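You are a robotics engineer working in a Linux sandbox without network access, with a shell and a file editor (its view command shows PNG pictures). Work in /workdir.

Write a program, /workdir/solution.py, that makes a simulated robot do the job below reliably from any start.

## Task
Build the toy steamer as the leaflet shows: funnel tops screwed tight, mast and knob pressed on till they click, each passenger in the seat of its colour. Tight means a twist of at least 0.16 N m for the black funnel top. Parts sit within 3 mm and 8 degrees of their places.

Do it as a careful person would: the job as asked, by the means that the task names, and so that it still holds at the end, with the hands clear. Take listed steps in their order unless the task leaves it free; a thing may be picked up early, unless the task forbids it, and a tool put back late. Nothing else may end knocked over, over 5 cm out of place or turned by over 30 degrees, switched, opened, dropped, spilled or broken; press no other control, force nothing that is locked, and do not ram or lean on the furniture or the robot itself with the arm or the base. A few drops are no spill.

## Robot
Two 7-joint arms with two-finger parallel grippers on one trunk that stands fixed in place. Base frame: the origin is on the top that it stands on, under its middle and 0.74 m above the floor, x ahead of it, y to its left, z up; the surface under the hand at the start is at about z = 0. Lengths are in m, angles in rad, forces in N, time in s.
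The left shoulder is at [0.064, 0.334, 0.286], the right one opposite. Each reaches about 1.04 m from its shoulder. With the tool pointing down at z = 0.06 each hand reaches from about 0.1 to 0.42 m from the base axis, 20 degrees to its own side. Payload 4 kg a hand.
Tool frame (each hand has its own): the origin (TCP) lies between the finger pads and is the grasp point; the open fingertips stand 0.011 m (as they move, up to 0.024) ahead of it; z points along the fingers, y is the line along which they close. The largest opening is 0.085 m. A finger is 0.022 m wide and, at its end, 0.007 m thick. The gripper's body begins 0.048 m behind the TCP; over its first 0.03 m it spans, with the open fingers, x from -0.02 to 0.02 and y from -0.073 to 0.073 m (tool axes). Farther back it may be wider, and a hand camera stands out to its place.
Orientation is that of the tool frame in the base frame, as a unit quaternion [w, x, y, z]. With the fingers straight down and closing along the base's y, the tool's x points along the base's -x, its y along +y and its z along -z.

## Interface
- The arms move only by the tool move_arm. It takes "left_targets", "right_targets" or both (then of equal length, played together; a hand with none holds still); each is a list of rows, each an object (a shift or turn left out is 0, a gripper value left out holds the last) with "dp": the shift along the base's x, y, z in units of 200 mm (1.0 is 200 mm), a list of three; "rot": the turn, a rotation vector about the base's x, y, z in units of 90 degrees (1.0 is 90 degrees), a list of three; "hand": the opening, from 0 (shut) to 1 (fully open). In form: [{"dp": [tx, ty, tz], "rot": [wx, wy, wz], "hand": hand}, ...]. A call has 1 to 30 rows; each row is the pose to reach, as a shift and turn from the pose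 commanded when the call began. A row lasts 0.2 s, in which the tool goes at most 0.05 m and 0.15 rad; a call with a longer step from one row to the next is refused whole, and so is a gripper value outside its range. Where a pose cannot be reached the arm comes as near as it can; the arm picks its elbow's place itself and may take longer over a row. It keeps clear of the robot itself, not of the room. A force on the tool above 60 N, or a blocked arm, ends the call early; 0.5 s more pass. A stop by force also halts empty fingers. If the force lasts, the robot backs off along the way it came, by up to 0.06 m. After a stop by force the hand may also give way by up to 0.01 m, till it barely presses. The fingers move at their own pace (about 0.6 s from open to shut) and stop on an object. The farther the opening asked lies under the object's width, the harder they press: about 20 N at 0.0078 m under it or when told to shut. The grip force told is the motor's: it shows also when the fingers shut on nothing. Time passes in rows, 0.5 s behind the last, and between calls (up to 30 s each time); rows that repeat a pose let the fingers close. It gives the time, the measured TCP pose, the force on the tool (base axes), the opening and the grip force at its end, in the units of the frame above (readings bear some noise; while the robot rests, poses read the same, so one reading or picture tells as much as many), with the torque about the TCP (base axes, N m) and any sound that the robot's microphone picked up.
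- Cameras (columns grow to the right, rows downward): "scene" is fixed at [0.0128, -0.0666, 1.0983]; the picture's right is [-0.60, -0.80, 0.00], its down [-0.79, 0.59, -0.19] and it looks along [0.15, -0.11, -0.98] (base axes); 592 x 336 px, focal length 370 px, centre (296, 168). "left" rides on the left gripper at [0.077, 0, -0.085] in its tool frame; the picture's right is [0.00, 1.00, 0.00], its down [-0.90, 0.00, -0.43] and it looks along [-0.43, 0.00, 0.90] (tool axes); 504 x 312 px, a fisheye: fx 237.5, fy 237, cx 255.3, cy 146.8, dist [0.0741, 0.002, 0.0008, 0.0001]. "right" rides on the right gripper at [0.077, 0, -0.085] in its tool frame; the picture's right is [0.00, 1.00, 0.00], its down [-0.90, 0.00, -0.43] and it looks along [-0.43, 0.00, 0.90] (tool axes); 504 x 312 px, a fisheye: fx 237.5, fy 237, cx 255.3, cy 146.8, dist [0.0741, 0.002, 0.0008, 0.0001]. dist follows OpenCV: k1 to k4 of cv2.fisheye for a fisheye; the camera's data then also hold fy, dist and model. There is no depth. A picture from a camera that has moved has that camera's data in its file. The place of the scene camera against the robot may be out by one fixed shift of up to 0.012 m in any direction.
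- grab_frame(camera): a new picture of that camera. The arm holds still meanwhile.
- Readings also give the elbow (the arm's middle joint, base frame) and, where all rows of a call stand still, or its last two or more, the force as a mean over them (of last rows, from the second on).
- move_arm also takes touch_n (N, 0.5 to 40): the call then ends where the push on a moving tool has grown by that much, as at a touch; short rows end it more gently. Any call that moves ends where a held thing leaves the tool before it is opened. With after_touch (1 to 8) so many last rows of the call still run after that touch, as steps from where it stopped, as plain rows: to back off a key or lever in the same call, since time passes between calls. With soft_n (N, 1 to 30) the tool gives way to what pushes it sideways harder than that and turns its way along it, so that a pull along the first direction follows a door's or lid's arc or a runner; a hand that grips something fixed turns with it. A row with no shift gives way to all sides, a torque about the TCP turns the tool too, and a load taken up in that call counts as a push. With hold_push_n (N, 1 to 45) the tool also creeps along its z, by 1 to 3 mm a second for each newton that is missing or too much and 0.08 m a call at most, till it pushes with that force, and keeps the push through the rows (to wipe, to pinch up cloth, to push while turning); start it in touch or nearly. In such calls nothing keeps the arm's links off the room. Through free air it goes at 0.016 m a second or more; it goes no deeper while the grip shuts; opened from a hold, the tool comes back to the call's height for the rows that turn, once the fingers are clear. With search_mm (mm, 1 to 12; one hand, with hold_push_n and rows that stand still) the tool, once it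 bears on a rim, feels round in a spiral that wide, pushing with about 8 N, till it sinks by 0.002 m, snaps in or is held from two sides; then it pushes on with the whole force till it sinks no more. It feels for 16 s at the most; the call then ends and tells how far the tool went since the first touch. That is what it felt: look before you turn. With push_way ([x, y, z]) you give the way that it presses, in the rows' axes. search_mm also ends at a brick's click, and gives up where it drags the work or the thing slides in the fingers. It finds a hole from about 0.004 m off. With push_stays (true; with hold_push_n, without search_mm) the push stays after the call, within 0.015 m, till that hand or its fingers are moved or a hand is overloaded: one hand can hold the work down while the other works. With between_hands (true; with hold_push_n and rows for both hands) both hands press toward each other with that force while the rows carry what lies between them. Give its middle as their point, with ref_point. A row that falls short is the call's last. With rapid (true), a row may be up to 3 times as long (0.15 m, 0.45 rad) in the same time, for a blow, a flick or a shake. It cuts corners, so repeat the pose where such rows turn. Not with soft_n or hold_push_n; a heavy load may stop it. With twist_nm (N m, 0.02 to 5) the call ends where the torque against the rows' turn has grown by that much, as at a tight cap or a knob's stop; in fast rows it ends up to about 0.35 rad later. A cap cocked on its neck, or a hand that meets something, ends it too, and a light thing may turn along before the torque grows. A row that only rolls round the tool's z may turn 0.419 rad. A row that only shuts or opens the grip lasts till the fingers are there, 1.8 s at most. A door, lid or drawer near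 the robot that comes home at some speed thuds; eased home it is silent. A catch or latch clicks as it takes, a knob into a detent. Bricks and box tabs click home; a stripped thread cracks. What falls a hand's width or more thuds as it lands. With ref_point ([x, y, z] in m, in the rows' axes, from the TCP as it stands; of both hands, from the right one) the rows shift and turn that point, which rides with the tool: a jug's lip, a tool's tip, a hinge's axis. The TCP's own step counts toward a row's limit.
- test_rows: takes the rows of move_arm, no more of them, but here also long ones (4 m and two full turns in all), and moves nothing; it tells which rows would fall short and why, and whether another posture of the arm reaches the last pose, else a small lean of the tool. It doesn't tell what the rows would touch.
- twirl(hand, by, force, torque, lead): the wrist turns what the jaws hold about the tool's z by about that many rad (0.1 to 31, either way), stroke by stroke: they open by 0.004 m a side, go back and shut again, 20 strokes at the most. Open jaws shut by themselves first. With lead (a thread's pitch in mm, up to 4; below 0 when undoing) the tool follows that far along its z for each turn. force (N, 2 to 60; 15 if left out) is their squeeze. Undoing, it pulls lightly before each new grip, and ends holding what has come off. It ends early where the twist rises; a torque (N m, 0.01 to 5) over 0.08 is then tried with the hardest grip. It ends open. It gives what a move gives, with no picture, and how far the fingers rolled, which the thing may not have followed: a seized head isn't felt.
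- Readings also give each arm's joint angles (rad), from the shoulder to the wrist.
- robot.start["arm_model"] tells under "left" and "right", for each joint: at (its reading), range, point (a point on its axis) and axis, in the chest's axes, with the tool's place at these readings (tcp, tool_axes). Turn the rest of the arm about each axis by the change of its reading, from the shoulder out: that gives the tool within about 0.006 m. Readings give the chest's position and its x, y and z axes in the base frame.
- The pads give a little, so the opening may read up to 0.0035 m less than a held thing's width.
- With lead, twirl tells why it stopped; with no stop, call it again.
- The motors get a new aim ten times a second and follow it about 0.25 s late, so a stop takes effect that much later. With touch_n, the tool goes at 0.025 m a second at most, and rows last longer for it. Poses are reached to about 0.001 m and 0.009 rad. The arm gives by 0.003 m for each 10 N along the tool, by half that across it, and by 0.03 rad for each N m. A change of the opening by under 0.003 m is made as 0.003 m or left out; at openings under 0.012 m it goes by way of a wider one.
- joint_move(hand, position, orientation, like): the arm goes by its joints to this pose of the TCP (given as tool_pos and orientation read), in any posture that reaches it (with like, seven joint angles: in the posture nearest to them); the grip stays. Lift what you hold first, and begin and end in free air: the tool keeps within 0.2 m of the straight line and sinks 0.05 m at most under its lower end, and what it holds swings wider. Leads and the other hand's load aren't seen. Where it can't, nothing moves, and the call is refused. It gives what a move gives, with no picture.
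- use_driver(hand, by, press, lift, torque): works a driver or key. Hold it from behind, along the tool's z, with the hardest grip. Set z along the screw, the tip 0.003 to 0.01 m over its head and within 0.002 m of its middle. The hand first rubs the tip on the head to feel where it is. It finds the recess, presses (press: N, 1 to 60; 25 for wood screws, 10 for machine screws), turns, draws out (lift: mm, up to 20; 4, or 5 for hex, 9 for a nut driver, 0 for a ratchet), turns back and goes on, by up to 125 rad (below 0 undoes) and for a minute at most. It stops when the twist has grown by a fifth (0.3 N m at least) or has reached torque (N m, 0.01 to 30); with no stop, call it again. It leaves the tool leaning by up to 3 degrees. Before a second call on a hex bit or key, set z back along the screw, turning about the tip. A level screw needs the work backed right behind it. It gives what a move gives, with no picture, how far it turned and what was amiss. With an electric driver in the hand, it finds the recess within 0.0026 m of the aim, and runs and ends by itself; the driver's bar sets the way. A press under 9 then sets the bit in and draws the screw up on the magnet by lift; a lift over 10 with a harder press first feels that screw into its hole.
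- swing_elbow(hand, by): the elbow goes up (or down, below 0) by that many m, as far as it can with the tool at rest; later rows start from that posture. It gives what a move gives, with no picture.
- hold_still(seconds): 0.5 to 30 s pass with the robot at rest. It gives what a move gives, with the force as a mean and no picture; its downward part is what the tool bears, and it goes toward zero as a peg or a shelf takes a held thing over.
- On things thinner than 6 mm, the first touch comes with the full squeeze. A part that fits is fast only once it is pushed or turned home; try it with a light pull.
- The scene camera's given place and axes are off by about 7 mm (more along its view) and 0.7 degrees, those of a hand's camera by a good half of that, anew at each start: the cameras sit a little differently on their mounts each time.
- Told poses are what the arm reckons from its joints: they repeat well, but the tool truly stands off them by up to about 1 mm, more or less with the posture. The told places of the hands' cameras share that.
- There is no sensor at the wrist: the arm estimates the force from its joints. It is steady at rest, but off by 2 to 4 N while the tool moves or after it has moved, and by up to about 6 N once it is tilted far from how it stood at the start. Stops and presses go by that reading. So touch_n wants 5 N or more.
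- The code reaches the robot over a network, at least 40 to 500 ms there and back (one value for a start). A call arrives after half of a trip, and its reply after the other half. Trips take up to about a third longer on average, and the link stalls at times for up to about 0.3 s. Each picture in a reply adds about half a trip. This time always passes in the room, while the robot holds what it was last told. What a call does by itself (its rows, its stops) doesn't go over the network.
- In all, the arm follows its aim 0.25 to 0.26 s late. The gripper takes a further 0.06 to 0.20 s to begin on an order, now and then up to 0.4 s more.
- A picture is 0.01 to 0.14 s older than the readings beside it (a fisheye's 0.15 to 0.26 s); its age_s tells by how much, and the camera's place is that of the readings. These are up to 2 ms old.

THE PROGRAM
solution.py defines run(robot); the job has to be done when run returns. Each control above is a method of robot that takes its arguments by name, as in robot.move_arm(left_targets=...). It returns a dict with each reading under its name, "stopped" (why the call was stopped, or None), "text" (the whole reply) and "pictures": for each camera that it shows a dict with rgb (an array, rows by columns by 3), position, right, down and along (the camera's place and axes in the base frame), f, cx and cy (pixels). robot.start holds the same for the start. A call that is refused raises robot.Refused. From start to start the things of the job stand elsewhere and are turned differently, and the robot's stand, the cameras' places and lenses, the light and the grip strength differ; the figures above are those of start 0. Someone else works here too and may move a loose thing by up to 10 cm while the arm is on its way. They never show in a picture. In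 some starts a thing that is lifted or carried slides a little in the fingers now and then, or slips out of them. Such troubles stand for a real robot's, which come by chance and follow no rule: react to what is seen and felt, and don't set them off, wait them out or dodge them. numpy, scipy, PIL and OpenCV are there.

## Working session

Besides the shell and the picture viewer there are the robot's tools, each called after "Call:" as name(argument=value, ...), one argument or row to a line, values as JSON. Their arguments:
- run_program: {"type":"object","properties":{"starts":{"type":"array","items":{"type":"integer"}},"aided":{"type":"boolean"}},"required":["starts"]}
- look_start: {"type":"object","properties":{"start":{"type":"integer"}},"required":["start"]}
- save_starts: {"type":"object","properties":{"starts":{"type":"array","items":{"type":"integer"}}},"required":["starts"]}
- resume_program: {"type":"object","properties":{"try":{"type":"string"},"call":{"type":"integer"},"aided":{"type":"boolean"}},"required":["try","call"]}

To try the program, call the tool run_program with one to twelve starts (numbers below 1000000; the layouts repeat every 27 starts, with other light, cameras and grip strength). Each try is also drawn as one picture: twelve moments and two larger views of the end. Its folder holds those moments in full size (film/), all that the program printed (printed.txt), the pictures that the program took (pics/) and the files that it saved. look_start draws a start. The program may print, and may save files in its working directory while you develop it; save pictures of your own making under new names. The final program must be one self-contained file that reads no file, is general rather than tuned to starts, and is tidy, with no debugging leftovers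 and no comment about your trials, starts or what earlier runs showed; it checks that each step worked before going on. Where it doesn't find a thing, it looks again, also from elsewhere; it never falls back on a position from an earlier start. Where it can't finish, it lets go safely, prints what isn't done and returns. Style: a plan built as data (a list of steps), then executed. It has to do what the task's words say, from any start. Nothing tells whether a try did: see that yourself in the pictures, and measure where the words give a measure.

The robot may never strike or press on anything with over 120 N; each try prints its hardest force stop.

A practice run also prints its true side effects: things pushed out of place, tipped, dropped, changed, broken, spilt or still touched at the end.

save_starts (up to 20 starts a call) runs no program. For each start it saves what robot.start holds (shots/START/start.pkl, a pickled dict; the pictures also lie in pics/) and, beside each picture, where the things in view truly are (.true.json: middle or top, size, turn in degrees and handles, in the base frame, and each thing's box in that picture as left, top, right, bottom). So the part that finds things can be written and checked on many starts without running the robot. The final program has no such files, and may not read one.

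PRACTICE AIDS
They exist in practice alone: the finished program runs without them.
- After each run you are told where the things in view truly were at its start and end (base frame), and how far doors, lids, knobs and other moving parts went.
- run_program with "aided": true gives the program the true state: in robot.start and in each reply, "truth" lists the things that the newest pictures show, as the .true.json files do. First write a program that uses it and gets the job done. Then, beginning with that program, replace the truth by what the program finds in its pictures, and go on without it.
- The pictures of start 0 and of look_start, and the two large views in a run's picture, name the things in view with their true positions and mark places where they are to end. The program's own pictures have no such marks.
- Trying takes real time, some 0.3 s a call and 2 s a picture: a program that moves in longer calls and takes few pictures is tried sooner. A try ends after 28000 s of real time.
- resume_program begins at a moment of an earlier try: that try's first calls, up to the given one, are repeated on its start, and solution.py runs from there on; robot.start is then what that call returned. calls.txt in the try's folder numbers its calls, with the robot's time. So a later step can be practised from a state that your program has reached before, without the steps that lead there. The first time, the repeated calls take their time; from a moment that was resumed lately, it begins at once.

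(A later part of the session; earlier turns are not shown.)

```bash
cd /workdir && cat src/d_arm.py src/e_scene.py | grep -v '#DBG'
```

```text
# ---------------------------------------------------------------- arms

UPPER_ARM, FOREARM, HAND_LENGTH = 0.4208, 0.3143, 0.3095
JOINT_LIMITS = np.array([2.9, 2.1, 2.9, 2.51, 2.9, 1.95, 2.9])
MOST_ROWS = 30
GIVE = 0.3 * MM
RELEASE_GAP = 4 * MM


class Trouble(Exception):
    """An attempt did not go as planned."""


class Lost(Trouble):
    """A part went missing near a place."""

    def __init__(self, message, place):
        super().__init__(message)
        self.place = place


class Misfit(Trouble):
    """A part would not go on: it may not be the way round that it was taken to be."""


def pointing(yaw, lean=0.0):
    """The tool pointing down with its camera toward yaw, and leaning over to the camera's side by lean."""
    return turn(z=yaw) @ turn(y=lean) @ turn(x=np.pi)


def viewpoint(target, distance, yaw, lean):
    """The tool's pose at which its camera sees the target from that far, a little above the picture's middle."""
    camera = pointing(yaw, lean) @ CAMERA_MOUNT
    ray = camera[:3, :3] @ [0, -np.sin(8 * DEG), np.cos(8 * DEG)]
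    return shift(*(target - distance * ray - camera[:3, 3])) @ pointing(yaw, lean)


class Arm:
    """One arm. It takes and gives poses as its own camera sees them, which is a little off its readings."""

    def __init__(self, robot, side):
        self.robot, self.side = robot, side
        model = robot.start["arm_model"][side]
        self.shoulder = np.array(robot.start["chest position"]) + [*model["point"][0][:2], 0]
        self.senses = np.where(np.arange(7) % 2, 1, np.sign(model["axis"][0][2]))
        self.correction = np.eye(4)
        self.bias = np.zeros(3)
        self.held = None
        self.fastened = False
        self.note(robot.start)
        self.aim = self.measured

    def note(self, reply):
        w, x, y, z = reply[f"{self.side}_orientation"]
        self.measured = shift(*reply[f"{self.side}_tool_pos"])
        self.measured[:3, :3] = Rotation.from_quat([x, y, z, w]).as_matrix()
        self.opening = reply[f"{self.side}_grip_width"]
        self.joints = np.array(reply[f"{self.side}_joint angles"])
        self.fastened |= any(sound in str(reply.get("heard")) for sound in ("snap", "click"))
        return reply

    def check_grip(self):
        if self.held and self.opening < self.held.width - 7 * MM:
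            name, self.held = self.held.shape.name, None
            raise Lost(f"the {name} slipped out of the fingers", self.tool[:3, 3])

    @property
    def cloud(self):
        """Points all over the hand and what it holds, in the tool frame."""
        hand = hand_shape(self.opening).cloud
        return np.vstack([hand, moved(self.held.pose, self.held.shape.cloud)]) if self.held else hand

    @property
    def rest(self):
        """Where the hand waits, out of the other arm's way."""
        side = np.sign(self.shoulder[1])
        return shift(self.shoulder[0] + 0.23, self.shoulder[1] + 0.27 * side, 0.3) @ pointing(50 * DEG * side)

    @cached_property
    def stations(self):
        """Postures all round the shoulder, by which the hand can make a detour."""
        places = product(np.arange(-160, 161, 20) * DEG, (0.15, 0.22, 0.32), (0, 25 * DEG))
        postures = [self.posture(shift(*self.shoulder[:2]) @ turn(z=side) @ shift(radius, 0, 0.3) @ pointing(0, lean))
                    for side, radius, lean in places]
        return [posture for posture in postures if posture is not None]

    @property
    def tool(self):
        return shift(*self.bias) @ self.aim

    def posture(self, tool):
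        """The joint angles that put the tool there with the elbow up, or None."""
        wrist = tool[:3, 3] - HAND_LENGTH * tool[:3, 2] - self.shoulder
        span = norm(wrist)
        if not 0.2 < span < UPPER_ARM + FOREARM - 0.015 or norm(wrist[:2]) < 0.12:
            return None
        swing = np.arctan2(wrist[1], wrist[0])
        bend = np.arccos((span ** 2 - UPPER_ARM ** 2 - FOREARM ** 2) / (2 * UPPER_ARM * FOREARM))
        tilt = np.arccos(wrist[2] / span) - np.arcsin(FOREARM * np.sin(bend) / span)
        hand = (inverse(turn(z=swing) @ turn(y=tilt + bend)) @ tool)[:3, :3]
        joints = np.array([swing, tilt, 0, bend, -np.arctan2(hand[1, 2], hand[0, 2]), np.arccos(hand[2, 2]),
                           wrapped(np.pi - np.arctan2(hand[2, 1], -hand[2, 0]))])
        return joints * self.senses if (np.abs(joints) < JOINT_LIMITS).all() and joints[5] > 0.1 else None

    def tool_at(self, joints):
        q = joints * self.senses
        return (shift(*self.shoulder) @ turn(z=q[0]) @ turn(y=q[1]) @ shift(z=UPPER_ARM) @ turn(z=-q[2])
                @ turn(y=q[3]) @ shift(z=FOREARM) @ turn(z=-q[4]) @ turn(y=q[5]) @ shift(z=HAND_LENGTH)
                @ turn(z=np.pi - q[6]))

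    def play(self, ways, spins, opening=None, **options):
        """Plays rows of shifts and turns from the present aim, and keeps track of where the aim ends up."""
        rows = [{"dp": (way / 0.2).tolist(), "rot": (spin / (np.pi / 2)).tolist()} for way, spin in zip(ways, spins)]
        if opening is not None:
            rows[0]["hand"] = float(np.clip(opening / MAX_OPENING, 0, 1))
        reply = self.note(self.robot.move_arm(**{f"{self.side}_targets": rows}, **options))
        start, goal = self.aim, nudged(self.aim, np.r_[ways[-1], spins[-1]])
        if reply["stopped"] and not spins[-1].any():
            line = unit(ways[-1])
            goal = shift(*line * (line @ (self.measured - start)[:3, 3])) @ start
        return reply, self.arrive(goal, 4 * MM + GIVE * options.get("touch_n", 0))

    def arrive(self, goal, tolerance):
        """Takes the goal as the aim if the tool is there, else the place where it comes to rest; tells which."""
        arrived = norm((self.measured - goal)[:3, 3]) < tolerance and norm(rotation_between(goal, self.measured)) < 0.03
        if not arrived:
            self.note(self.robot.hold_still(seconds=1.0))
        self.aim = goal if arrived else self.measured
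        self.check_grip()
        return arrived

    def move(self, target, step=0.04, tries=2):
        """Goes to a pose in a straight line through free air. A first try may only take the load off the arm."""
        way, spin = (target - self.tool)[:3, 3], rotation_between(self.tool, target)
        count = int(max(1, np.ceil(norm(way) / step), np.ceil(norm(spin) / 0.13)))
        if count >= MOST_ROWS:
            self.move(nudged(self.tool, np.r_[way, spin] / 2), step)
            return self.move(target, step)
        shares = np.r_[np.arange(1, count + 1) / count, 1][:, None]
        reply, arrived = self.play(shares * way, shares * spin)
        if reply["stopped"] or not arrived and tries == 1:
            raise Trouble(f"the {self.side} arm did not get there ({reply['stopped'] or 'out of reach'})")
        if not arrived:
            self.move(target, step, tries - 1)

    def rise(self, height, step=0.012):
        self.move(raised(self.tool, height), step)

    def probe(self, way, length, force, step=4 * MM):
        """Goes that far along a way, or till it touches something with that force; tells how far it got."""
        start = self.tool[:3, 3]
        count = min(MOST_ROWS, max(1, int(np.ceil(length / step))))
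        self.play(np.outer(np.arange(1, count + 1) / count, length * way), np.zeros((count, 3)), touch_n=force)
        return (self.tool[:3, 3] - start) @ way

    def lower(self, depth, force, step=4 * MM):
        return self.probe(-UP, depth, force, step)

    def feel_down(self, force):
        """Feels round on a rim for the way in, and takes the push off again if it finds none."""
        still = {f"{self.side}_targets": [{"dp": [0, 0, 0]}] * 3}
        if not self.note(self.robot.move_arm(**still, hold_push_n=force, search_mm=3, push_way=[0, 0, -1]))["stopped"]:
            self.play(np.outer([0.5, 1, 1], 2 * force * GIVE * UP), np.zeros((3, 3)))
        self.aim = self.measured
        self.check_grip()

    def twirl(self, angle, torque, lead):
        """Screws in what lies between the jaws; tells whether the twist rose to the torque. The jaws end open."""
        reply = self.note(self.robot.twirl(hand=self.side, by=angle, force=20, torque=torque, lead=lead / MM))
        self.aim, self.held = self.measured, None
        return "twist" in str(reply["stopped"])

    def swing(self, target, joints, splits=2):
        """Goes to a pose by the joints and ends near these angles; a way too wide for one go is split."""
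        goal = shift(*-self.bias) @ target
        x, y, z, w = Rotation.from_matrix(goal[:3, :3]).as_quat().tolist()
        try:
            reply = self.note(self.robot.joint_move(hand=self.side, position=goal[:3, 3].tolist(),
                                                    orientation=[w, x, y, z], like=joints.tolist()))
        except self.robot.Refused as refusal:
            if not splits:
                raise Trouble(f"the {self.side} arm refused to go there ({refusal})")
            halfway = (self.joints + joints) / 2
            self.swing(self.tool_at(halfway), halfway, splits - 1)
            return self.swing(target, joints, splits - 1)
        if not self.arrive(goal, 6 * MM) or reply["stopped"]:
            raise Trouble(f"the {self.side} arm did not get there ({reply['stopped']})")

    def set_opening(self, opening):
        self.play(np.zeros((1, 3)), np.zeros((1, 3)), opening)

    def release(self):
        width, self.held = self.held.width, None
        self.set_opening(width + 2 * RELEASE_GAP)

    def look(self, settle=True):
        if settle:
            self.note(self.robot.hold_still(seconds=0.5))
            self.check_grip()
        picture = self.robot.grab_frame(camera=self.side)["pictures"][self.side]
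        view = View(picture, self.opening, self.correction, self.held)
        self.bias = (view.tool - self.measured)[:3, 3]
        return view


# ---------------------------------------------------------------- what stands on the table

ROOM = 12 * MM
STRAY_REACH = 0.13


class Obstacles:
    """Things with all the space under them, so that what is clear of them can also rise straight up."""

    def __init__(self, things):
        self.planes, boxes = [], []
        for thing in things:
            for solid in (solid for solid in thing.shape.solids if not solid.flat):
                normals, corners = solid.normals @ thing.pose[:3, :3].T, moved(thing.pose, solid.corners)
                planes = np.c_[normals, -solid.offsets - normals @ thing.position][normals[:, 2] > -0.05]
                self.planes.append(planes * (1 + 4 * planes[:, 2:3] ** 8))
                boxes.append([corners.min(0) - ROOM, corners.max(0) + ROOM])
        self.low, self.high = np.array(boxes).swapaxes(0, 1)

    def room(self, points):
        """How much room the points have, up to ROOM. A gap above a level face counts five times."""
        points = points[points[:, 2].argsort()]
        least = min(ROOM, 5 * points[0, 2])
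        about = (self.low[:, :2] < points[:, :2].max(0)).all(1) & (self.high > points.min(0)).all(1)
        for body in np.flatnonzero(about):
            near = points[:points[:, 2].searchsorted(self.high[body, 2])]
            near = near[((near[:, :2] > self.low[body, :2]) & (near[:, :2] < self.high[body, :2])).all(1)]
            if len(near):
                least = min(least, (near @ self.planes[body][:, :3].T + self.planes[body][:, 3]).max(1).min())
        return least


def around(point, reach):
    return point[0] - reach, point[0] + reach, point[1] - reach, point[1] + reach


def rests(shape):
    """The ways in which a part can rest on a level floor, with its middle over the origin."""
    ways = [np.eye(4), turn(y=np.pi / 2)]
    ways += [turn(x=np.pi / 2)] * bool(shape.period) + [turn(y=np.pi)] * (not shape.reversible)
    return [shift(*-moved(way, shape.middle)[:2], -moved(way, shape.corners)[:, 2].min()) @ way for way in ways]


def overlap(one, other):
    """Whether two things claim the same space."""
    if norm(one.middle - other.middle) > sum(thing.shape.radius + thing.shape.height / 2 for thing in (one, other)):
        return False
    return any(solid.holds(moved(inverse(outer.pose) @ inner.pose, inner.shape.cloud), -3 * MM).any()
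               for outer, inner in permutations((one, other)) for solid in outer.shape.solids)


class Scene:
    """What is known of the things on the table."""

    def __init__(self, shoulders, parts):
        self.fixtures = [Thing(POLE, np.eye(4))] + [Thing(SHOULDER, shift(*shoulder[:2])) for shoulder in shoulders]
        self.parts = parts
        self.hull = None
        self.trays, self.loose, self.mounted = [], [], []

    @property
    def things(self):
        return self.fixtures + ([self.hull] if self.hull else []) + self.mounted + self.loose

    @property
    def missing(self):
        missing = list(self.parts)
        for thing in self.loose + self.mounted:
            missing.remove(thing.shape)
        return missing

    def put_hull(self, pose):
        """Takes a new pose for the hull, with all that is mounted on it."""
        for part in self.mounted:
            part.pose = pose @ inverse(self.hull.pose) @ part.pose
        self.hull = Thing(HULL, pose)

    def neighbours(self, thing):
        """The loose things that may be in the fingers' way to a thing, the nearest first."""
        others = [other for other in self.loose if other is not thing]
        gaps = {other: norm(moved(other.pose, other.shape.cloud) - thing.middle).min() for other in others}
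        return [other for other in sorted(gaps, key=gaps.get) if gaps[other] < thing.shape.radius + 0.04]

    def obstacles(self, without=None):
        trays = [Thing(TRAY_BODY, tray.pose) for tray in self.trays]
        return Obstacles([thing for thing in self.things + trays if thing is not without])

    def sight(self, view, shape, itself=None, in_hand=False):
        return Sight(view, shape, [thing for thing in self.things if thing is not itself], in_hand)

    def floor(self, point):
        in_tray = any(TRAY_BODY.solids[0].holds(moved(inverse(tray.pose), [*point[:2], MM])) for tray in self.trays)
        return TRAY_FLOOR * MM if in_tray else 0.0

    def settled(self, thing, view):
        """The thing's pose, moved along the line of sight till it rests on the table or in its tray."""
        ray = thing.middle - view.camera[:3, 3]
        drop = self.floor(thing.middle) - moved(thing.pose, thing.shape.corners)[:, 2].min()
        return shift(*ray * drop / ray[2]) @ thing.pose

    def find_trays(self, view, area):
        for match in search(self.sight(view, TRAY), headings(TRAY, np.eye(4)), area, 2)[::-1]:
            if match.score > 1.1:
                self.trays = [tray for tray in self.trays if norm(tray.position - match.thing.position) > 0.2]
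                self.trays.append(match.thing)

    def find_leaflet(self, view):
        x, y, _ = self.hull.position
        facing_the_robot = [turn(z=yaw) for yaw in np.arange(-12, 13, 3) * DEG]
        found = search(Sight(view, LEAFLET), facing_the_robot, (x + 0.12, x + 0.5, y - 0.25, y + 0.25))
        self.fixtures += [match.thing for match in found[:1]]
        return bool(found)

    def candidates(self, views, shape, attitudes, view, area, itself=None):
        """Places in the area where the view suggests the shape, judged by all the views."""
        sights = [self.sight(other, shape, itself) for other in views]
        attitudes = [raised(attitude, TRAY_FLOOR * MM) for attitude in attitudes]
        for match in search(self.sight(view, shape, itself), attitudes, area, self.parts.count(shape) + 1):
            pose = self.settled(match.thing, view)
            yield fit(sights, pose, resting(shape, pose, lift=8 * MM if shape.radius > 0.05 else 0), (4, *REACHES))

    def fits_in(self, match, itself=None):
        clear = not any(overlap(match.thing, other) for other in self.things if other is not itself)
        return match.good and match.score > 1.0 and clear

    def recognise(self, views, areas):
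        """Takes in the missing parts that stand upright on the table or a tray; each view covers one of the areas."""
        known = len(self.loose)
        self.take_in(views, [match for shape in dict.fromkeys(self.missing) for view, area in zip(views, areas)
                             for match in self.candidates(views, shape, headings(shape, np.eye(4)), view, area)])
        if self.missing and len(self.loose) > known:
            self.recognise(views, areas)

    def at_rest(self, views, shape, area):
        """Matches for a part that rests in any way on the table or a tray."""
        return [match for view in views for rest in rests(shape)
                for match in self.candidates(views, shape, headings(shape, rest), view, area) if self.fits_in(match)]

    def tumbled(self, views, shape, area, heights, most):
        """Matches for a part that lies on other things or leans against them."""
        sights = [self.sight(view, shape) for view in views]
        alike = [thing for thing in self.loose + self.mounted if set(thing.shape.skin[2]) & set(shape.skin[2])]
        return [match for first in range(len(sights))
                for match in search_tumbled(sights[first:] + sights[:first], area, heights, alike + self.fixtures, most)
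                if match.good and all(norm(match.thing.middle - thing.middle) > 8 * MM for thing in alike)]

    def suspects(self, views, spot):
        """Matches for the missing parts in views of a spot, the likeliest first."""
        for find in (lambda shape: self.at_rest(views, shape, around(spot, 0.22)),
                     lambda shape: self.tumbled(views, shape, around(spot, 0.15), (0.03, 0.09), 400)):
            yield from best_first(match for shape in dict.fromkeys(self.missing) for match in find(shape))

    def identify(self, views, suspect):
        """Takes in the part that close views show at about a suspect's place, if they show one."""
        shape, area = suspect.shape, around(suspect.middle, 0.04)
        sights = [self.sight(view, shape) for view in views]
        level = best_first(self.at_rest(views, shape, area))[:1]
        aslant = self.tumbled(views, shape, area, [suspect.middle[2]], 100)
        aslant += turned_over(sights, best_first([*level, *aslant, judge(sights, suspect.pose)])[0].thing)
        aslant = [match for match in aslant if self.supported(match.thing)
                  and all(match.score > one.score + 0.04 and not match.thing.lies_like(one.thing) for one in level)]
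        self.take_in(views, best_first(match for match in level + aslant if self.fits_in(match))[:1])

    def supported(self, thing):
        """Whether a thing touches the table or something else, and does not reach into the table."""
        points = moved(thing.pose, thing.shape.cloud)
        return points[:, 2].min() > -3 * MM and self.obstacles().room(points - 5 * MM * UP) < 3 * MM

    def take_in(self, views, matches):
        for match in best_first(matches):
            thing = match.thing
            if thing.shape in self.missing and self.fits_in(match):
                match = judge([self.sight(view, thing.shape) for view in views], thing.pose)
                if self.fits_in(match):
                    self.loose.append(thing)

    def follow(self, view, thing):
        """Corrects a loose thing's pose by a view, also where it has been moved; tells whether it shows."""
        shape, sight = thing.shape, self.sight(view, thing.shape, thing)
        match = track(sight, thing.pose)
        if not (match.good and match.score > 1.1):
            rest = raised(placed(thing.pose, 0), -moved(placed(thing.pose, 0), shape.corners)[:, 2].min())
            area = around(thing.position, STRAY_REACH)
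            found = self.candidates([view], shape, headings(shape, rest), view, area, thing)
            match = max([match, *(other for other in found if self.fits_in(other, thing))], key=lambda one: one.score)
        if match.good:
            thing.pose = match.thing.pose
        return match.good

    def follow_others(self, view, target):
        """Brings the loose things around a target up to date, as far as the view shows them."""
        for thing in self.loose:
            near = thing is not target and norm((thing.position - target.position)[:2]) < 1.5 * STRAY_REACH
            if near and self.sight(view, thing.shape, thing).contour(thing.pose)[-1] > 0.7:
                self.follow(view, thing)

    def follow_hull(self, view, play=None):
        """Corrects the hull's pose by a view, by about that play if that will do; tells whether it shows."""
        sight, pose = self.sight(view, HULL, self.hull), self.hull.pose
        matches = [fit([sight], pose, resting(HULL, pose, play), (5, *REACHES))] if play else []
        if not any(match.good and match.on_edges > 0.65 for match in matches):
            matches.append(track(sight, pose))
        if not any(match.good and match.on_edges > 0.6 for match in matches):
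            matches += search(Sight(view, HULL), headings(HULL, np.eye(4)), around(pose[:3, 3], STRAY_REACH))
        match = max(matches, key=lambda one: one.score)
        if match.good:
            self.put_hull(match.thing.pose)
        return match.good

    def free_spots(self, near, without=None):
        """Spots on the bare table with some room around them, the nearest first."""
        obstacles, sides = self.obstacles(without), [thing.position[1] for thing in [self.hull, *self.trays]]
        disc = np.vstack([level(oval(radius, radius, 16), 3 * MM) for radius in (5 * MM, 20 * MM, 35 * MM)])
        spots = product(np.arange(0.12, 0.48, 0.02), np.arange(min(sides) - 0.08, max(sides) + 0.08, 0.02), [0])
        given = []
        for spot in sorted(map(np.array, spots), key=lambda spot: norm(spot - near)):
            if all(norm(spot - old) > 0.07 for old in given) and obstacles.room(disc + spot) >= ROOM:
                given.append(spot)
                yield spot

    def resting_at(self, spot, shape, attitudes, without=None):
        """The poses in those of the attitudes in which a part has room all round on a spot."""
        obstacles, poses = self.obstacles(without), [shift(*spot) @ attitude for attitude in attitudes]
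        return [pose for pose in poses if obstacles.room(moved(pose, shape.cloud) * [1, 1, 0] + 3 * MM * UP) >= ROOM]
```

```bash
cd /workdir && cat src/f_grips.py src/h_plan.py | grep -v '#DBG'
```

```text
# ---------------------------------------------------------------- choosing ways

CRUISE_LEVEL = 0.26
SAG = 0.02


def way_across(arm, target, obstacles, lowest):
    """The lowest safe way for the hand: a pose over the start, postures to pass, and a pose over the target."""
    cloud = arm.cloud

    def room(joints):
        return obstacles.room(moved(raised(arm.tool_at(joints), -SAG), cloud))

    def clear(first, last, margin):
        count = 2 + int(np.abs(last - first) @ [0.5, 0.5, 0.3, 0.3, 0.2, 0.3, 0.1] / 0.02)
        return all(room(joints) > margin for joints in np.linspace(first, last, count))

    def ends(height):
        start, goal = (raised(pose, max(0, height - pose[2, 3])) for pose in (arm.tool, target))
        return start, arm.posture(start) if start[2, 3] > arm.tool[2, 3] + MM else arm.joints, arm.posture(goal), goal

    for height in np.arange(max(lowest, min(arm.tool[2, 3], target[2, 3], CRUISE_LEVEL)), CRUISE_LEVEL + 0.1, 0.02):
        start, first, last, goal = ends(height)
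        if first is not None and last is not None and clear(first, last, 0.6 * ROOM):
            return start, [], goal
    start, first, last, goal = ends(CRUISE_LEVEL)
    if first is None or last is None:
        return None
    margin = min(0.6 * ROOM, room(first) - MM, room(last) - MM)
    unvisited = sorted((joints for joints in arm.stations if room(joints) >= ROOM),
                       key=lambda joints: norm(joints - first) + norm(joints - last))
    ways = [[first]]
    for way in ways:
        if clear(way[-1], last, margin):
            return start, way[1:], goal
        reached = [clear(way[-1], joints, margin if len(way) == 1 else 0.6 * ROOM) for joints in unvisited]
        ways += [way + [joints] for joints, free in zip(unvisited, reached) if free]
        unvisited = [joints for joints, free in zip(unvisited, reached) if not free]
    return None


# ---------------------------------------------------------------- choosing grips

LEANS = np.array([0, 5, -5, 10, -10, 20, -20, 30, -30, 40, -40, 50, -50]) * DEG
FINGER_GAPS = (12 * MM, 5 * MM)
LET_FALL = 3 * MM
RUN_UP, PUSH_LENGTHS = 17 * MM, (0.04, 0.08, 0.12, 0.16)


@dataclass
class Grip:
    """How an arm takes a thing, which may count as spun about its axis, and where that hold lets it put it."""
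    arm: Arm
    spin: np.ndarray
    hold: np.ndarray
    opening: float
    goal: np.ndarray
    cost: float


def pinch(shape, point, attitude):
    """The tool's pose in a part's frame when the pads close on it to both sides of a point."""
    return shift(*point) @ attitude @ shift(z=PAD_DEPTH - fingertip(Thing(shape, inverse(attitude)).width))


def hold_on(shape, lean, level, yaw=0.0, aside=0.0):
    """A hold on an upright part, with the fingertips at a level."""
    height = level + PAD_DEPTH * np.cos(lean) + PAD_HALF_WIDTH * abs(np.sin(lean))
    return pinch(shape, (aside, 0, height), pointing(yaw, lean))


def closing_ways(shape):
    """The yaws at which the fingers can close on a part: across it, and lengthwise if it is short."""
    return [0.0, np.pi / 2] if shape.period and shape.radius < 35 * MM else [0.0]


def sound(shape, hold):
    """Whether a hold has the pads on the part's widest zone and the rest of the hand clear of the part."""
    widest = shape.corners[norm(shape.corners[:, :2]) > shape.radius - (2 * MM if shape.period else 0.7 * MM), 2]
    waist = moved(inverse(hold), np.outer(np.linspace(widest.min() + MM, widest.max() - MM, 20), UP))
    opening = narrow_opening(shape, hold)
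    on_pad = np.minimum(PAD_HALF_WIDTH - np.abs(waist[:, 0]), fingertip(opening - 2 * FINGER_GAPS[-1]) - waist[:, 2])
    hand = moved(hold, hand_shape(opening).cloud)
    bodies = [solid for solid in shape.solids if not solid.flat]
    return on_pad.max() > 4 * MM and not any(solid.holds(hand, 3 * MM).any() for solid in bodies)


def spare_holds(shape, level):
    """Holds that get a part out of a tight spot, though they may not do for mounting it."""
    asides = (0, 0.03, -0.03) if shape.radius > 50 * MM else (0,)
    high = shape.height - 10 * MM
    levels = [level, high] if high > level and sound(shape, hold_on(shape, 0, high)) else [level]
    return [hold_on(shape, lean, height, yaw, aside)
            for height, yaw, aside, lean in product(levels, closing_ways(shape), asides, LEANS[[0, 3, 4, 7, 8]])]


@lru_cache(maxsize=None)
def tilting_holds(shape):
    """Holds from all round a part, some of which let it be given a quarter turn."""
    ways = [turn(z=yaw) for yaw in closing_ways(shape)] + [turn(x=np.pi / 2)] * int(shape.height < 60 * MM)
    offsets = np.array([0, 1, -1]) * min(5 * MM, max(2 * shape.radius, shape.height) / 7)
    holds = [pinch(shape, shape.middle + moved(way, (aside, 0, up)), way @ pointing(0, lean * DEG))
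             for way, lean, aside, up in product(ways, np.arange(-180, 180, 15), offsets, offsets)]
    return [hold for hold in holds if sound(shape, hold)]


def narrow_opening(shape, hold):
    return Thing(shape, inverse(hold)).width + 2 * FINGER_GAPS[-1]


def symmetries(shape):
    return [turn(z=angle) for angle in np.arange(0, 2 * np.pi - 0.01, shape.period or 15 * DEG)]


def strain(arm, tool, opening, obstacles, shunned=(), least_room=2.5 * MM):
    """How awkward and how cramped a pose of the tool is; inf where the arm can't go there and straight up."""
    if tool[2, 2] > -0.4 or (hand_shape(opening).corners @ tool[2, :3]).min() < -tool[2, 3]:
        return np.inf
    postures = [arm.posture(raised(tool, share * (CRUISE_LEVEL - tool[2, 3]))) for share in (0, 0.5, 1)]
    if any(posture is None for posture in postures):
        return np.inf
    room = obstacles.room(moved(tool, hand_shape(opening).cloud))
    if room < least_room:
        return np.inf
    near_limits = (ramp(np.abs(postures), JOINT_LIMITS - 0.15, JOINT_LIMITS) ** 2).sum(1).max()
    failed = sum(norm(rotation_between(tool, old)) < 25 * DEG and norm((tool - old)[:3, 3]) < 0.05 for old in shunned)
    return (6 * (1 - room / ROOM) ** 2 + (np.arccos(np.clip(-tool[2, 2], -1, 1)) / (30 * DEG)) ** 2
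            + 0.05 * postures[0][6] ** 2 + np.ptp(postures, axis=0)[4] ** 2 + near_limits + 3 * failed)


def usable(arm, shape, poses, holds, obstacles):
    """Those of the holds in which the arm can have a part at one of the poses."""
    spun = [pose @ spin for pose in poses for spin in symmetries(shape)]
    for hold in holds:
        opening = narrow_opening(shape, hold)
        if any(np.isfinite(strain(arm, pose @ hold, opening, obstacles)) for pose in spun):
            yield hold


def blocked(tool, point, obstacles):
    """Whether something stands between the hand's camera and a point."""
    return obstacles.room(np.linspace(point, moved(tool, CAMERA_MOUNT[:3, 3]), 30)) < 5 * MM


def best_grip(arm, thing, holds, goals, hover, scene, shunned):
    """The easiest of these holds by which the arm can take the thing and put it at one of the goals, or None.

    The camera should see the thing while it hovers over the goal.
    """
    shape, before, after = thing.shape, scene.obstacles(), scene.obstacles(without=thing)
    spins, best = symmetries(shape), None
    for hold in holds:
        width = Thing(shape, inverse(hold)).width
        takes = [(strain(arm, thing.pose @ spin @ hold, opening, before, shunned), spin, opening)
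                 for spin in spins for opening in (min(MAX_OPENING, width + 2 * gap) for gap in FINGER_GAPS)]
        if min(cost for cost, _, _ in takes) >= (best.cost if best else np.inf):
            continue
        puts = [(strain(arm, goal @ hold, width + 2 * RELEASE_GAP, after, shunned)
                 + 2 * blocked(raised(goal @ hold, hover), goal[:3, 3] + (shape.height + hover) * UP, after), goal)
                for goal in (goal @ spin for goal in goals for spin in spins)]
        for (take, spin, opening), (put, goal) in product(takes, puts):
            turned_round = shape.period and goal[:3, 0] @ (thing.pose @ spin)[:3, 0] < -0.5
            cost = take + put + 4 * turned_round
            if cost < (best.cost if best else np.inf):
                best = Grip(arm, spin, hold, opening, goal, cost)
    return best


def stopovers(arms, thing, scene):
    """Lists of poses at which to let a thing go on its way: upright ones, then ones that it can be stood up from."""
    shape, (upright, *others) = thing.shape, rests(thing.shape)
    between_arms, along_hull = np.array([0.42, scene.hull.position[1] / 2, 0]), turn(z=heading(scene.hull.pose))
    if thing.upright:
        for spot in islice(scene.free_spots(between_arms), 4):
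            yield scene.resting_at(spot, shape, [along_hull])
        return
    obstacles, spots = scene.obstacles(thing), list(islice(scene.free_spots(between_arms, thing), 6))

    def poses_at(spot, rest):
        return scene.resting_at(spot, shape, headings(shape, rest), thing)

    def holds_for(arm, poses, holds):
        return list(usable(arm, shape, poses, holds, obstacles))

    goals = [[raised(pose, LET_FALL) for pose in poses_at(spot, upright)] for spot in spots]
    yield from goals
    for rest in others[bool(shape.period):]:
        for index, spot in enumerate(spots):
            turning = {arm: holds_for(arm, goals[index], tilting_holds(shape)) for arm in arms}
            goals[index] = [raised(pose, LET_FALL) for pose in poses_at(spot, rest)
                            if any(holds_for(arm, [raised(pose, -MM)], turning[arm]) for arm in arms)]
            yield goals[index]


def push_ways(thing, scene):
    """The headings and lengths by which a thing can be slid, each with how bad a place it ends in; the best first."""
    obstacles, ways = scene.obstacles(without=thing), []
    points = moved(raised(thing.pose, 3 * MM), thing.shape.cloud)
    tightest = min(0, obstacles.room(points)) - 2 * MM
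    angles = np.arange(0, 360, 15) * DEG
    for angle in np.r_[angles, angles + heading(scene.hull.pose)]:
        way = turn(z=angle)[:3, 0]
        for length in PUSH_LENGTHS:
            if any(obstacles.room(points + (length - back) * way) < tightest for back in (0.03, 0.02, 0.01, 0)):
                break
            rooms = [obstacles.room(points + length * way + off) for off in square(0.015, 0.015)]
            drawback = 20 * (1 - np.mean(rooms) / ROOM) + length / 0.04 + thing.on_edge * np.ptp(points @ way) / MM
            ways.append((drawback, angle, length))
    return sorted(ways)


def best_push(arms, thing, scene, shunned):
    """An arm, its pose, a way and a length for a push with shut fingers that frees a thing or tips it over; or None."""
    before, after = scene.obstacles(), scene.obstacles(without=thing)
    points = moved(thing.pose, thing.shape.cloud)
    low, high = points[:, 2].min(), points[:, 2].max()
    levels = [high - 7 * MM] if thing.on_edge else [low + 2 * MM, min(low + 11 * MM, high - 3 * MM)]
    styles = list(product(arms, levels, (0, 7 * MM, -7 * MM), np.arange(4) * 90 * DEG, LEANS[[0, 5, 6]]))
    least, best = np.inf, None
    for drawback, angle, length in push_ways(thing, scene):
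        way, aside, _ = turn(z=angle)[:3, :3].T
        in_line = points[np.abs((points - thing.middle) @ aside) < PAD_HALF_WIDTH]
        behind = thing.middle + (((in_line - thing.middle) @ way).min() - RUN_UP) * way
        for arm, level, offset, yaw, lean in styles if drawback < least else []:
            start = (shift(*(behind + offset * aside)[:2], level + PAD_HALF_WIDTH * abs(np.sin(lean)))
                     @ pointing(angle + yaw, lean) @ shift(z=-fingertip(0)))
            cost = drawback + (level - low) / 0.01 + abs(offset) / 0.002 + strain(arm, start, 0, before, shunned, MM)
            if cost < least:
                cost += max(strain(arm, shift(*gone * way) @ start, 0, after, (), MM)
                            for gone in np.arange(RUN_UP + length, 0, -0.02))
                least, best = (cost, (arm, start, way, RUN_UP + length)) if cost < least else (least, best)
    return best


# ---------------------------------------------------------------- the plan

ATTEMPTS = 10


@dataclass(eq=False)
class Step:
    """Mount a part at a place on the hull (mm toward the bow and to port), with its foot at a level (mm).

    It goes onto a peg or into a seat that ends at the entry level, and may be screwed tight or pressed till it clicks.
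    """
    part: Shape
    place: tuple
    level: float
    entry: float
    finish: str = ""

    @property
    def seat(self):
        return shift(*np.array([*self.place, self.level]) * MM)

    @property
    def travel(self):
        return (self.entry - self.level) * MM


def leaflet_plan(seats):
    midships, mast = (-18, 0), (125, 0)
    return [*(Step(BOAT, (-18, side), DECK_LEVEL, 47) for side in (44, -44)),
            Step(SALOON, midships, DECK_LEVEL, 138),
            Step(DECK, midships, 70, 138),
            Step(CABIN, (-104, 0), DECK_LEVEL, 50),
            Step(WHEELHOUSE, (68, 0), DECK_LEVEL, 50),
            *(Step(FUNNEL, post, 78, 138) for post in POSTS),
            *(Step(BAND, post, 112, 138) for post in POSTS),
            *(Step(TOP, post, 124, 138, "screw") for post in POSTS),
            Step(BUOY, (-150, 0), DECK_LEVEL, 62),
            Step(MAST, mast, DECK_LEVEL, 50, "click"),
            Step(BASKET, mast, 112, 157),
            Step(KNOB, mast, 149.7, 157, "click"),
            *(Step(PASSENGERS[colour], place, DECK_LEVEL, 47) for colour, place in seats.items())]


def persist(builder, work, *arguments):
    """Tries a piece of work a few times, with the hands emptied in between; tells whether it got done."""
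    builder.shunned.clear()
    last = None
    for attempt in range(ATTEMPTS + 1):
        try:
            if last:
                builder.recover(last)
            if attempt < ATTEMPTS:
                work(*arguments)
                return True
        except (Trouble, builder.refusal) as trouble:
            last = trouble
            print(f"Trouble: {trouble}.")
    return False


def run(robot):
    builder = Builder(robot, [step.part for step in leaflet_plan(SEATS)])
    ready = persist(builder, builder.survey)
    plan = leaflet_plan(builder.seats or SEATS)
    while ready and plan:
        if not persist(builder, builder.mount, plan[0]):
            break
        plan.pop(0)
    for arm in builder.arms:
        persist(builder, builder.stand_clear, arm)
    print("Not mounted: " + ", ".join(step.part.name for step in plan) if plan else "The steamer is built.")
```

```bash
cd /workdir && cat src/g_builder.py | grep -v '#DBG'
```

```text
# ---------------------------------------------------------------- the work

LOOKOUTS = [np.array([x, y, 0]) for x in (0.35, 0.1) for y in (0, -0.28, 0.25, -0.55)]
CALIBRATION_VIEWS = [(0.40, 0, -20), (0.29, -90, -10), (0.29, 180, 10), (0.29, 0, 25), (0.29, 90, -10), (0.24, 0, 0)]
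ABOVE_ALL_PARTS, ABOVE_LOW_PARTS = 0.17, 0.135
HOVER = 5 * MM
SEAT_TOLERANCE = 2.5 * MM
TOUCH = 6
THREAD_PITCH, THREAD_LENGTH = 3 * MM, 8.2 * MM
TIGHT = 0.3
CLICK_TRAVEL, CLICK_FORCES = 2.5 * MM, (25, 33, 40)


class Builder:
    """Finds the parts and mounts them, with one arm at work and the other at rest."""

    def __init__(self, robot, parts):
        self.arms = [Arm(robot, side) for side in ("left", "right")]
        self.scene = Scene([arm.shoulder for arm in self.arms], parts)
        self.refusal = robot.Refused
        self.seats = None
        self.shunned = []
        self.on_hull = {}

    # ---- moving

    def nearest_arms(self, point):
        middle = self.scene.hull.position[1] if self.scene.hull else -np.inf
        return self.arms if point[1] > middle else self.arms[::-1]

    def cross(self, arm, target):
        """Takes the hand to a pose: straight up, across by the joints, and straight down."""
        lowest = ABOVE_ALL_PARTS if self.scene.missing and not arm.held else 0
        way = way_across(arm, target, self.scene.obstacles(), lowest)
        try:
            if not way:
                raise Trouble(f"the {arm.side} arm has no free way there")
            start, stations, goal = way
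            if start[2, 3] > arm.tool[2, 3] + MM:
                arm.move(start, 0.025)
            for joints in stations:
                arm.swing(arm.tool_at(joints), joints)
            arm.swing(goal, arm.posture(goal))
            if goal[2, 3] > target[2, 3] + MM:
                arm.move(target, 0.025)
        except Trouble:
            self.shunned.append(target)
            raise

    def park(self, arm):
        if norm((arm.tool - arm.rest)[:3, 3]) > 0.01:
            self.cross(arm, arm.rest)

    def other(self, arm):
        return self.arms[arm is self.arms[0]]

    def travel(self, arm, target):
        self.park(self.other(arm))
        self.cross(arm, target)

    # ---- looking

    def watch(self, arm, target, distance, yaw, lean=-10 * DEG, lowest=ABOVE_ALL_PARTS):
        """A view of the target, from as near to that side and lean as the arm can get."""
        if not arm.held and arm.opening < MAX_OPENING - 5 * MM:
            self.withdraw(arm)
            arm.set_opening(MAX_OPENING)
        obstacles = self.scene.obstacles()
        changes = product(np.arange(-180, 180, 20) * DEG, np.arange(-20, 51, 10) * DEG)
        for aside, over in sorted(changes, key=lambda change: abs(change[0]) + 2 * abs(change[1])):
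            tool = viewpoint(target, distance, yaw + aside, lean + over)
            if (tool[2, 3] > lowest and arm.posture(tool) is not None
                    and obstacles.room(moved(raised(tool, -0.02), arm.cloud)) >= ROOM):
                self.travel(arm, tool)
                return arm.look()
        raise Trouble(f"the {arm.side} arm cannot look there")

    def withdraw(self, arm):
        if arm.tool[2, 3] < ABOVE_ALL_PARTS + 0.05:
            arm.rise(ABOVE_ALL_PARTS + 0.05 - arm.tool[2, 3], 0.02)

    def find_hull(self, arm):
        known = [self.scene.hull.position] if self.scene.hull else []
        for spot, yaw in product(known + LOOKOUTS[:3], (0, 90 * DEG)):
            view = self.watch(arm, spot, 0.4, yaw)
            for match in search(Sight(view, HULL), headings(HULL, np.eye(4)), around(spot, 0.25))[:1]:
                return self.scene.put_hull(match.thing.pose)
        raise Trouble("the hull is nowhere to be seen")

    def calibrate(self, arm):
        """Learns how the arm's camera sits, from views of the bare hull; gives those views."""
        centre = self.scene.hull.position + DECK_LEVEL * MM * UP
        views = [self.watch(arm, centre, distance, yaw * DEG, lean * DEG) for distance, yaw, lean in CALIBRATION_VIEWS]
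        correction, pose = calibrate(views, self.scene.hull.pose)
        for view in views:
            view.camera = view.told @ correction
        marks = [judge([Sight(view, HULL)], pose).on_edges for view in views]
        if min(marks) < 0.6:
            raise Trouble("the views of the hull disagree")
        arm.correction = correction
        self.scene.put_hull(pose)
        return views

    def views_of(self, spot):
        """Two views of a spot from different sides."""
        arm = self.nearest_arms(spot)[0]
        views = [self.watch(arm, spot, 0.36, 0), self.watch(arm, spot, 0.32, -60 * DEG * np.sign(arm.shoulder[1]))]
        self.scene.find_trays(views[0], around(spot, 0.15))
        return views

    def survey(self):
        """Finds the hull, the leaflet, the trays and the parts, and calibrates both cameras."""
        scene = self.scene
        self.find_hull(self.arms[0])
        views, areas = [], []
        for arm in self.arms:
            of_hull = self.calibrate(arm)
            if not any(thing.shape is LEAFLET for thing in scene.fixtures):
                any(scene.find_leaflet(view) for view in of_hull)
            if len(scene.trays) < 2:
                scene.find_trays(of_hull[0], around(scene.hull.position, 0.45))
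            for spot in [tray.position for tray in scene.trays if self.nearest_arms(tray.position)[0] is arm]:
                views += self.views_of(spot)
                areas += [around(spot, 0.2)] * 2
        self.seats = seat_colours(of_hull, scene.hull.pose)
        scene.recognise(views, areas)
        self.hunt(scene.hull.position)

    def hunt(self, near):
        """Looks for the missing parts, first around a point and then all over the table."""
        scene, examined = self.scene, []
        twins = [thing.position for thing in scene.loose if thing.shape in scene.missing]
        for spot in [near * [1, 1, 0]] + sorted(LOOKOUTS, key=lambda spot: norm(spot - [*twins, near][0])):
            if scene.missing:
                with suppress(Trouble):
                    self.search_spot(spot, examined)

    def search_spot(self, spot, examined):
        """Looks at a spot, and closely at a few things there that may be missing parts and are not yet examined."""
        scene, views = self.scene, self.views_of(spot)
        most = len(examined) + len(scene.missing) + 2
        for match in scene.suspects(views, spot):
            suspect = match.thing
            known = any(old.shape is suspect.shape and norm(old.middle - suspect.middle) < 0.02 for old in examined)
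            if known or suspect.shape not in scene.missing:
                continue
            examined.append(suspect)
            if suspect.upright and suspect.shape.reversible and match.on_edges > 0.9:
                scene.take_in(views, [match])
            else:
                self.examine(suspect, views)
            if not scene.missing or len(examined) >= most:
                return

    def examine(self, suspect, far_views):
        """Looks at a suspect closely from all round, and takes it in as it lies if it is a part."""
        arm, views = self.nearest_arms(suspect.middle)[0], []
        for yaw in np.array([-90, 0, 90, 180]) * DEG:
            with suppress(Trouble):
                views.append(self.watch(arm, suspect.middle, 0.23, yaw, 20 * DEG, ABOVE_LOW_PARTS))
        self.scene.identify(views + far_views[len(views) // 2:], suspect)

    # ---- taking and mounting

    def grip_level(self, thing):
        return max(thing.shape.grip_level, self.scene.floor(thing.position) + 2 * MM - thing.position[2])

    def choose_grip(self, thing, holds, goals, hover=HOVER):
        for arm in self.nearest_arms(thing.position):
            grip = best_grip(arm, thing, holds, goals, hover, self.scene, self.shunned)
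            if grip:
                return grip
        return None

    def take(self, thing, grip):
        """Picks a thing up, after two looks at it on the way down."""
        arm, scene, shape = grip.arm, self.scene, thing.shape
        top = moved(thing.pose, shape.corners)[:, 2].max()
        tips = moved(thing.pose @ grip.spin @ grip.hold, hand_shape(grip.opening).corners)[:, 2].min()
        low = top - tips + 15 * MM

        def tool(height):
            return raised(thing.pose @ grip.spin @ grip.hold, height)

        self.travel(arm, tool(low + 0.07))
        arm.set_opening(grip.opening)
        for height in (low + 0.07, low):
            view, expected = arm.look(), thing.middle
            if not scene.follow(view, thing):
                scene.loose.remove(thing)
                raise Lost(f"the {shape.name} was not where it had been", expected)
            scene.follow_others(view, thing)
            cramped = np.isinf(strain(arm, tool(0), grip.opening, scene.obstacles(), (), MM))
            if cramped or norm(thing.middle - expected) > 10 * MM:
                raise Trouble(f"the {shape.name} or a thing beside it has been moved")
            arm.move(tool(height), 0.02)
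            if height > low:
                arm.move(tool(low), 0.02)
        if arm.lower(low, TOUCH + 2) < low - 2 * MM:
            self.shunned.append(tool(0))
            raise Trouble(f"the fingers met something on their way to the {shape.name}")
        arm.set_opening(0)
        held = Thing(shape, inverse(grip.hold))
        if not -5.5 * MM < arm.opening - held.width < 3 * MM:
            self.shunned.append(tool(0))
            arm.set_opening(grip.opening)
            raise Trouble(f"the fingers did not close on the {shape.name}")
        scene.loose.remove(thing)
        arm.held = held
        self.check_hold(arm, arm.look(settle=False), lifted=False)
        arm.rise(0.03, 0.01)

    def check_hold(self, arm, view, lifted=True):
        """Corrects by a view how the part sits between the fingers."""
        arm.held.pose = fit_in_hand(self.scene.sight(view, arm.held.shape, in_hand=True), arm.held, lifted)

    def line_up(self, arm, seat, height, play=None):
        """Looks at the hull and at the part in the hand, and brings the part to that height over its seat.

        Tells how far over the seat the part has to be let go, so that the fingers keep clear.
        """
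        scene, view, before = self.scene, arm.look(), self.scene.hull
        if not scene.follow_hull(view, play) or norm(scene.hull.position - before.position) > 10 * MM:
            self.withdraw(arm)
            self.find_hull(self.other(arm))
            raise Trouble("the hull has been moved")
        self.check_hold(arm, view)
        tool, obstacles = scene.hull.pose @ seat @ inverse(arm.held.pose), scene.obstacles()
        for spare in np.arange(5) * MM:
            if np.isfinite(strain(arm, raised(tool, spare), arm.opening, obstacles, (), 0)):
                arm.move(raised(tool, height), 0.01)
                return spare
        raise Trouble(f"the {arm.held.shape.name} cannot be mounted as it is held")

    def insert(self, arm, seat, entry, short):
        """Lowers the part onto the peg that ends entry above its seat, till it is that short of the seat."""
        def gap():
            return (arm.tool @ arm.held.pose)[2, 3] - seat[2, 3]

        self.travel(arm, raised(self.scene.hull.pose @ seat @ inverse(arm.held.pose), entry + 0.05))
        self.line_up(arm, seat, entry + 0.05)
        arm.lower(0.05 - HOVER, TOUCH)
        height = entry + HOVER
        for attempt in range(4):
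            end = max(short, self.line_up(arm, seat, height, 0.4 * MM))
            arm.lower(gap() - end + SEAT_TOLERANCE, TOUCH)
            if attempt and gap() > end + SEAT_TOLERANCE:
                arm.feel_down(TOUCH + 2)
            if gap() < end + SEAT_TOLERANCE:
                return
            arm.rise(HOVER)
            height = gap()
        arm.rise(max(HOVER, entry + 0.02 - gap()))
        raise Misfit(f"the {arm.held.shape.name} did not go on")

    def click_home(self, arm):
        """Pushes the part in the hand till it clicks. A tall one that won't is taken off again, lest it topple."""
        shape = arm.held.shape
        tall = shape.height > 4 * shape.radius
        for force in CLICK_FORCES if tall else CLICK_FORCES[:1]:
            if not arm.fastened:
                arm.lower(CLICK_TRAVEL + force * GIVE, force, MM)
        if tall and not arm.fastened:
            arm.rise(0.04)
            raise Misfit(f"the {shape.name} did not click")

    def screw_tight(self, arm, part, height):
        """Runs a top that stands so high over its seat down its thread, and tightens it."""
        hold, tight = hold_on(part.shape, 0, part.shape.grip_level), False
        if arm.held and norm(arm.held.pose[:2, 3]) > 1.2 * MM:
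            arm.release()
        for angle in (max(2 * np.pi * height / THREAD_PITCH - 3, 2 * np.pi), 2 * np.pi, 2 * np.pi, 2 * np.pi):
            if not arm.held:
                arm.move(placed(arm.tool, moved(raised(part.pose, height), hold[:3, 3])), 0.012)
            before, tight, height = tight, arm.twirl(angle, TIGHT, THREAD_PITCH), 2 * MM
            if before and tight:
                break
        arm.fastened = True

    def press(self, arm, part, height, force):
        """Presses on a part that stands so high over its seat; the fingertips straddle a post that runs through it."""
        opening = 14 * MM if part.shape.reversible or part.shape is BASKET else 0
        arm.set_opening(opening)
        above = part.position + (height + part.shape.height + 0.015) * UP
        arm.move(placed(arm.tool, above - fingertip(opening) * arm.tool[:3, 2]), 0.02)
        arm.lower(0.015 + height + 1.3 * force * GIVE, force, MM)
        arm.fastened |= force >= CLICK_FORCES[-1]

    def standing(self, part, view):
        """How far above its seat a mounted part shows, or None if it does not show there."""
        self.scene.follow_hull(view, 0.4 * MM)
        sight = self.scene.sight(view, part.shape, part)
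        pose, _ = sight.slide(part.pose, np.outer(np.arange(-2, 20), MM * UP))
        match = fit([sight], pose, resting(part.shape, pose, 0.1 * MM, 5 * MM))
        return (match.thing.pose - part.pose)[2, 3] if match.good else None

    def mount(self, step):
        """Does one step of the plan and checks it."""
        if step not in self.on_hull:
            self.put_on(step)
        self.confirm(step)

    def fetch(self, step):
        """Picks up a part for the step, in a hold by which it can be mounted; gives that grip."""
        scene, shape = self.scene, step.part
        if shape in scene.missing:
            self.hunt(scene.hull.position)
        for _ in range(5):
            choices = [thing for thing in scene.loose if thing.shape is shape]
            if not choices:
                raise Trouble(f"the {shape.name} is nowhere to be seen")
            thing = min(choices, key=lambda thing: norm(thing.position - scene.hull.position))
            leans = LEANS[:1] if step.finish == "screw" else LEANS
            holds = [hold_on(shape, lean, self.grip_level(thing)) for lean in leans]
            grip = thing.upright and self.choose_grip(thing, holds, [scene.hull.pose @ step.seat], step.travel + HOVER)
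            if grip:
                self.take(thing, grip)
                return grip
            if thing.on_edge:
                self.shove(thing)
            if not any(self.rearrange(other) for other in [thing, *scene.neighbours(thing)]):
                self.shove(thing)
                break
        raise Trouble(f"there is no way to take the {shape.name} to its place")

    def put_on(self, step):
        scene, grip = self.scene, self.fetch(step)
        arm, seat = grip.arm, inverse(scene.hull.pose) @ grip.goal
        arm.fastened = False
        try:
            self.insert(arm, seat, step.travel, {"screw": THREAD_LENGTH, "click": CLICK_TRAVEL}.get(step.finish, 0))
            if step.finish == "click":
                self.click_home(arm)
        except Lost as lost:
            far = norm((lost.place - grip.goal[:3, 3])[:2]) > 0.03
            if far or self.inspect(arm, Thing(step.part, scene.hull.pose @ seat)) is None:
                raise
        part = Thing(step.part, scene.hull.pose @ seat)
        scene.mounted.append(part)
        self.on_hull[step] = part, grip
        if arm.held and step.finish == "screw":
            self.screw_tight(arm, part, THREAD_LENGTH)
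        elif arm.held:
            arm.release()

    def inspect(self, arm, part):
        """How far over its seat a part stands, by a look from above and, if it seems amiss, from two more sides."""
        tips = moved(arm.tool, hand_shape(arm.opening).corners)[:, 2].min()
        arm.rise(max(MM, part.position[2] + part.shape.height + 0.025 - tips))
        heights = [self.standing(part, arm.look())]
        for aside in (60, -120):
            if heights[-1] is None or heights[-1] > SEAT_TOLERANCE:
                heights.append(self.standing(part, self.watch(arm, part.middle, 0.27, heading(arm.tool) + aside * DEG)))
        return min((height for height in heights if height is not None), default=None)

    def confirm(self, step):
        """Makes sure that a part just let go sits on its seat and is fastened if it should be; helps it home if not."""
        part, grip = self.on_hull[step]
        arm, forces = grip.arm, list(CLICK_FORCES if step.finish else [2 * TOUCH])
        while (height := self.inspect(arm, part)) is not None:
            if height <= SEAT_TOLERANCE and (arm.fastened or not step.finish):
                return
            if not forces:
                break
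            force = forces.pop(0)
            self.travel(arm, raised(part.pose @ grip.hold, height + part.shape.height + 0.025))
            if step.finish == "screw":
                self.screw_tight(arm, part, height)
            else:
                self.press(arm, part, height, force)
        if height is None:
            return self.trace(step)
        if not step.finish:
            self.scene.mounted.remove(self.on_hull.pop(step)[0])
            self.scene.loose.append(Thing(part.shape, raised(part.pose, height)))
        raise Trouble(f"the {part.shape.name} stands too high")

    def trace(self, step):
        """Looks for a part that went home by feel but does not show there; it counts as mounted unless it turns up."""
        scene, (part, _) = self.scene, self.on_hull[step]
        scene.mounted.remove(part)
        self.hunt(part.position)
        scene.loose = [thing for thing in scene.loose if norm(thing.middle - part.middle) > SEAT_TOLERANCE]
        if part.shape not in scene.missing:
            del self.on_hull[step]
            raise Trouble(f"the {part.shape.name} did not stay on")
        scene.mounted.append(part)

    def rearrange(self, thing):
        """Puts a thing where both arms reach it, and nearer to upright if it is not; tells whether there was a way."""
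        holds = spare_holds(thing.shape, self.grip_level(thing)) + ([] if thing.upright else tilting_holds(thing.shape))
        obstacles = self.scene.obstacles()
        holds = [hold for hold in holds
                 if any(list(usable(arm, thing.shape, [thing.pose], [hold], obstacles)) for arm in self.arms)]
        for goals in stopovers(self.arms, thing, self.scene) if holds else []:
            grip = goals and self.choose_grip(thing, holds, goals)
            if grip:
                self.take(thing, grip)
                self.set_down(grip.arm, grip.goal)
                return True
        return False

    def shove(self, thing):
        """Pushes a thing with shut fingers, if there is a way; it has to be found anew after that."""
        push = best_push(self.arms, thing, self.scene, self.shunned)
        if push:
            arm, start, way, length = push
            self.shunned.append(start)
            self.withdraw(arm)
            arm.set_opening(0)
            self.travel(arm, raised(start, 0.06))
            if arm.lower(0.06, TOUCH + 2) < 0.056:
                raise Trouble(f"the fingers met something on their way to the {thing.shape.name}")
            self.scene.loose.remove(thing)
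            arm.probe(way, length, TOUCH + 2)
            arm.move(shift(*-5 * MM * way) @ arm.tool)
            raise Lost(f"the {thing.shape.name} could not be taken as it lay and has been pushed", arm.tool[:3, 3])

    def recover(self, trouble):
        """Leaves both hands empty and clear of the table, and looks anew for a part that got lost or did not fit."""
        place = trouble.place if isinstance(trouble, Lost) else None
        for arm in self.arms:
            if arm.held:
                self.withdraw(arm)
                self.put_down(arm)
                if isinstance(trouble, Misfit):
                    place = self.scene.loose.pop().position
            self.withdraw(arm)
        if place is not None:
            self.hunt(place)

    def put_down(self, arm):
        """Puts the part in the hand on the nearest free spot, upright if the hold allows."""
        scene, held, obstacles = self.scene, arm.held, self.scene.obstacles()
        for rest, spot in product(rests(held.shape), list(scene.free_spots(arm.tool[:3, 3]))):
            goals = [goal @ spin for goal in scene.resting_at(spot, held.shape, headings(held.shape, rest))
                     for spin in symmetries(held.shape)]
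            strains = [strain(arm, raised(goal @ inverse(held.pose), 8 * MM), held.width + 2 * RELEASE_GAP, obstacles)
                       for goal in goals]
            if np.isfinite(strains).any():
                return self.set_down(arm, goals[np.argmin(strains)])
        self.let_go(arm)
        raise Lost(f"there was no free spot for the {held.shape.name}", arm.tool[:3, 3])

    def let_go(self, arm):
        """Lowers the part in the hand till it touches what is under it, and leaves it there."""
        arm.lower(arm.tool[2, 3], TOUCH, 0.01)
        arm.release()

    def stand_clear(self, arm):
        if arm.held:
            self.let_go(arm)
        self.park(arm)

    def set_down(self, arm, goal):
        self.travel(arm, raised(goal @ inverse(arm.held.pose), 0.04))
        self.check_hold(arm, arm.look())
        arm.move(raised(goal @ inverse(arm.held.pose), 0.03), 0.02)
        arm.lower(0.03 + 4 * MM, TOUCH)
        thing = Thing(arm.held.shape, raised(goal, -moved(goal, arm.held.shape.corners)[:, 2].min()))
        arm.release()
        self.scene.loose.append(thing)
        arm.rise(thing.shape.height + 0.02)
```

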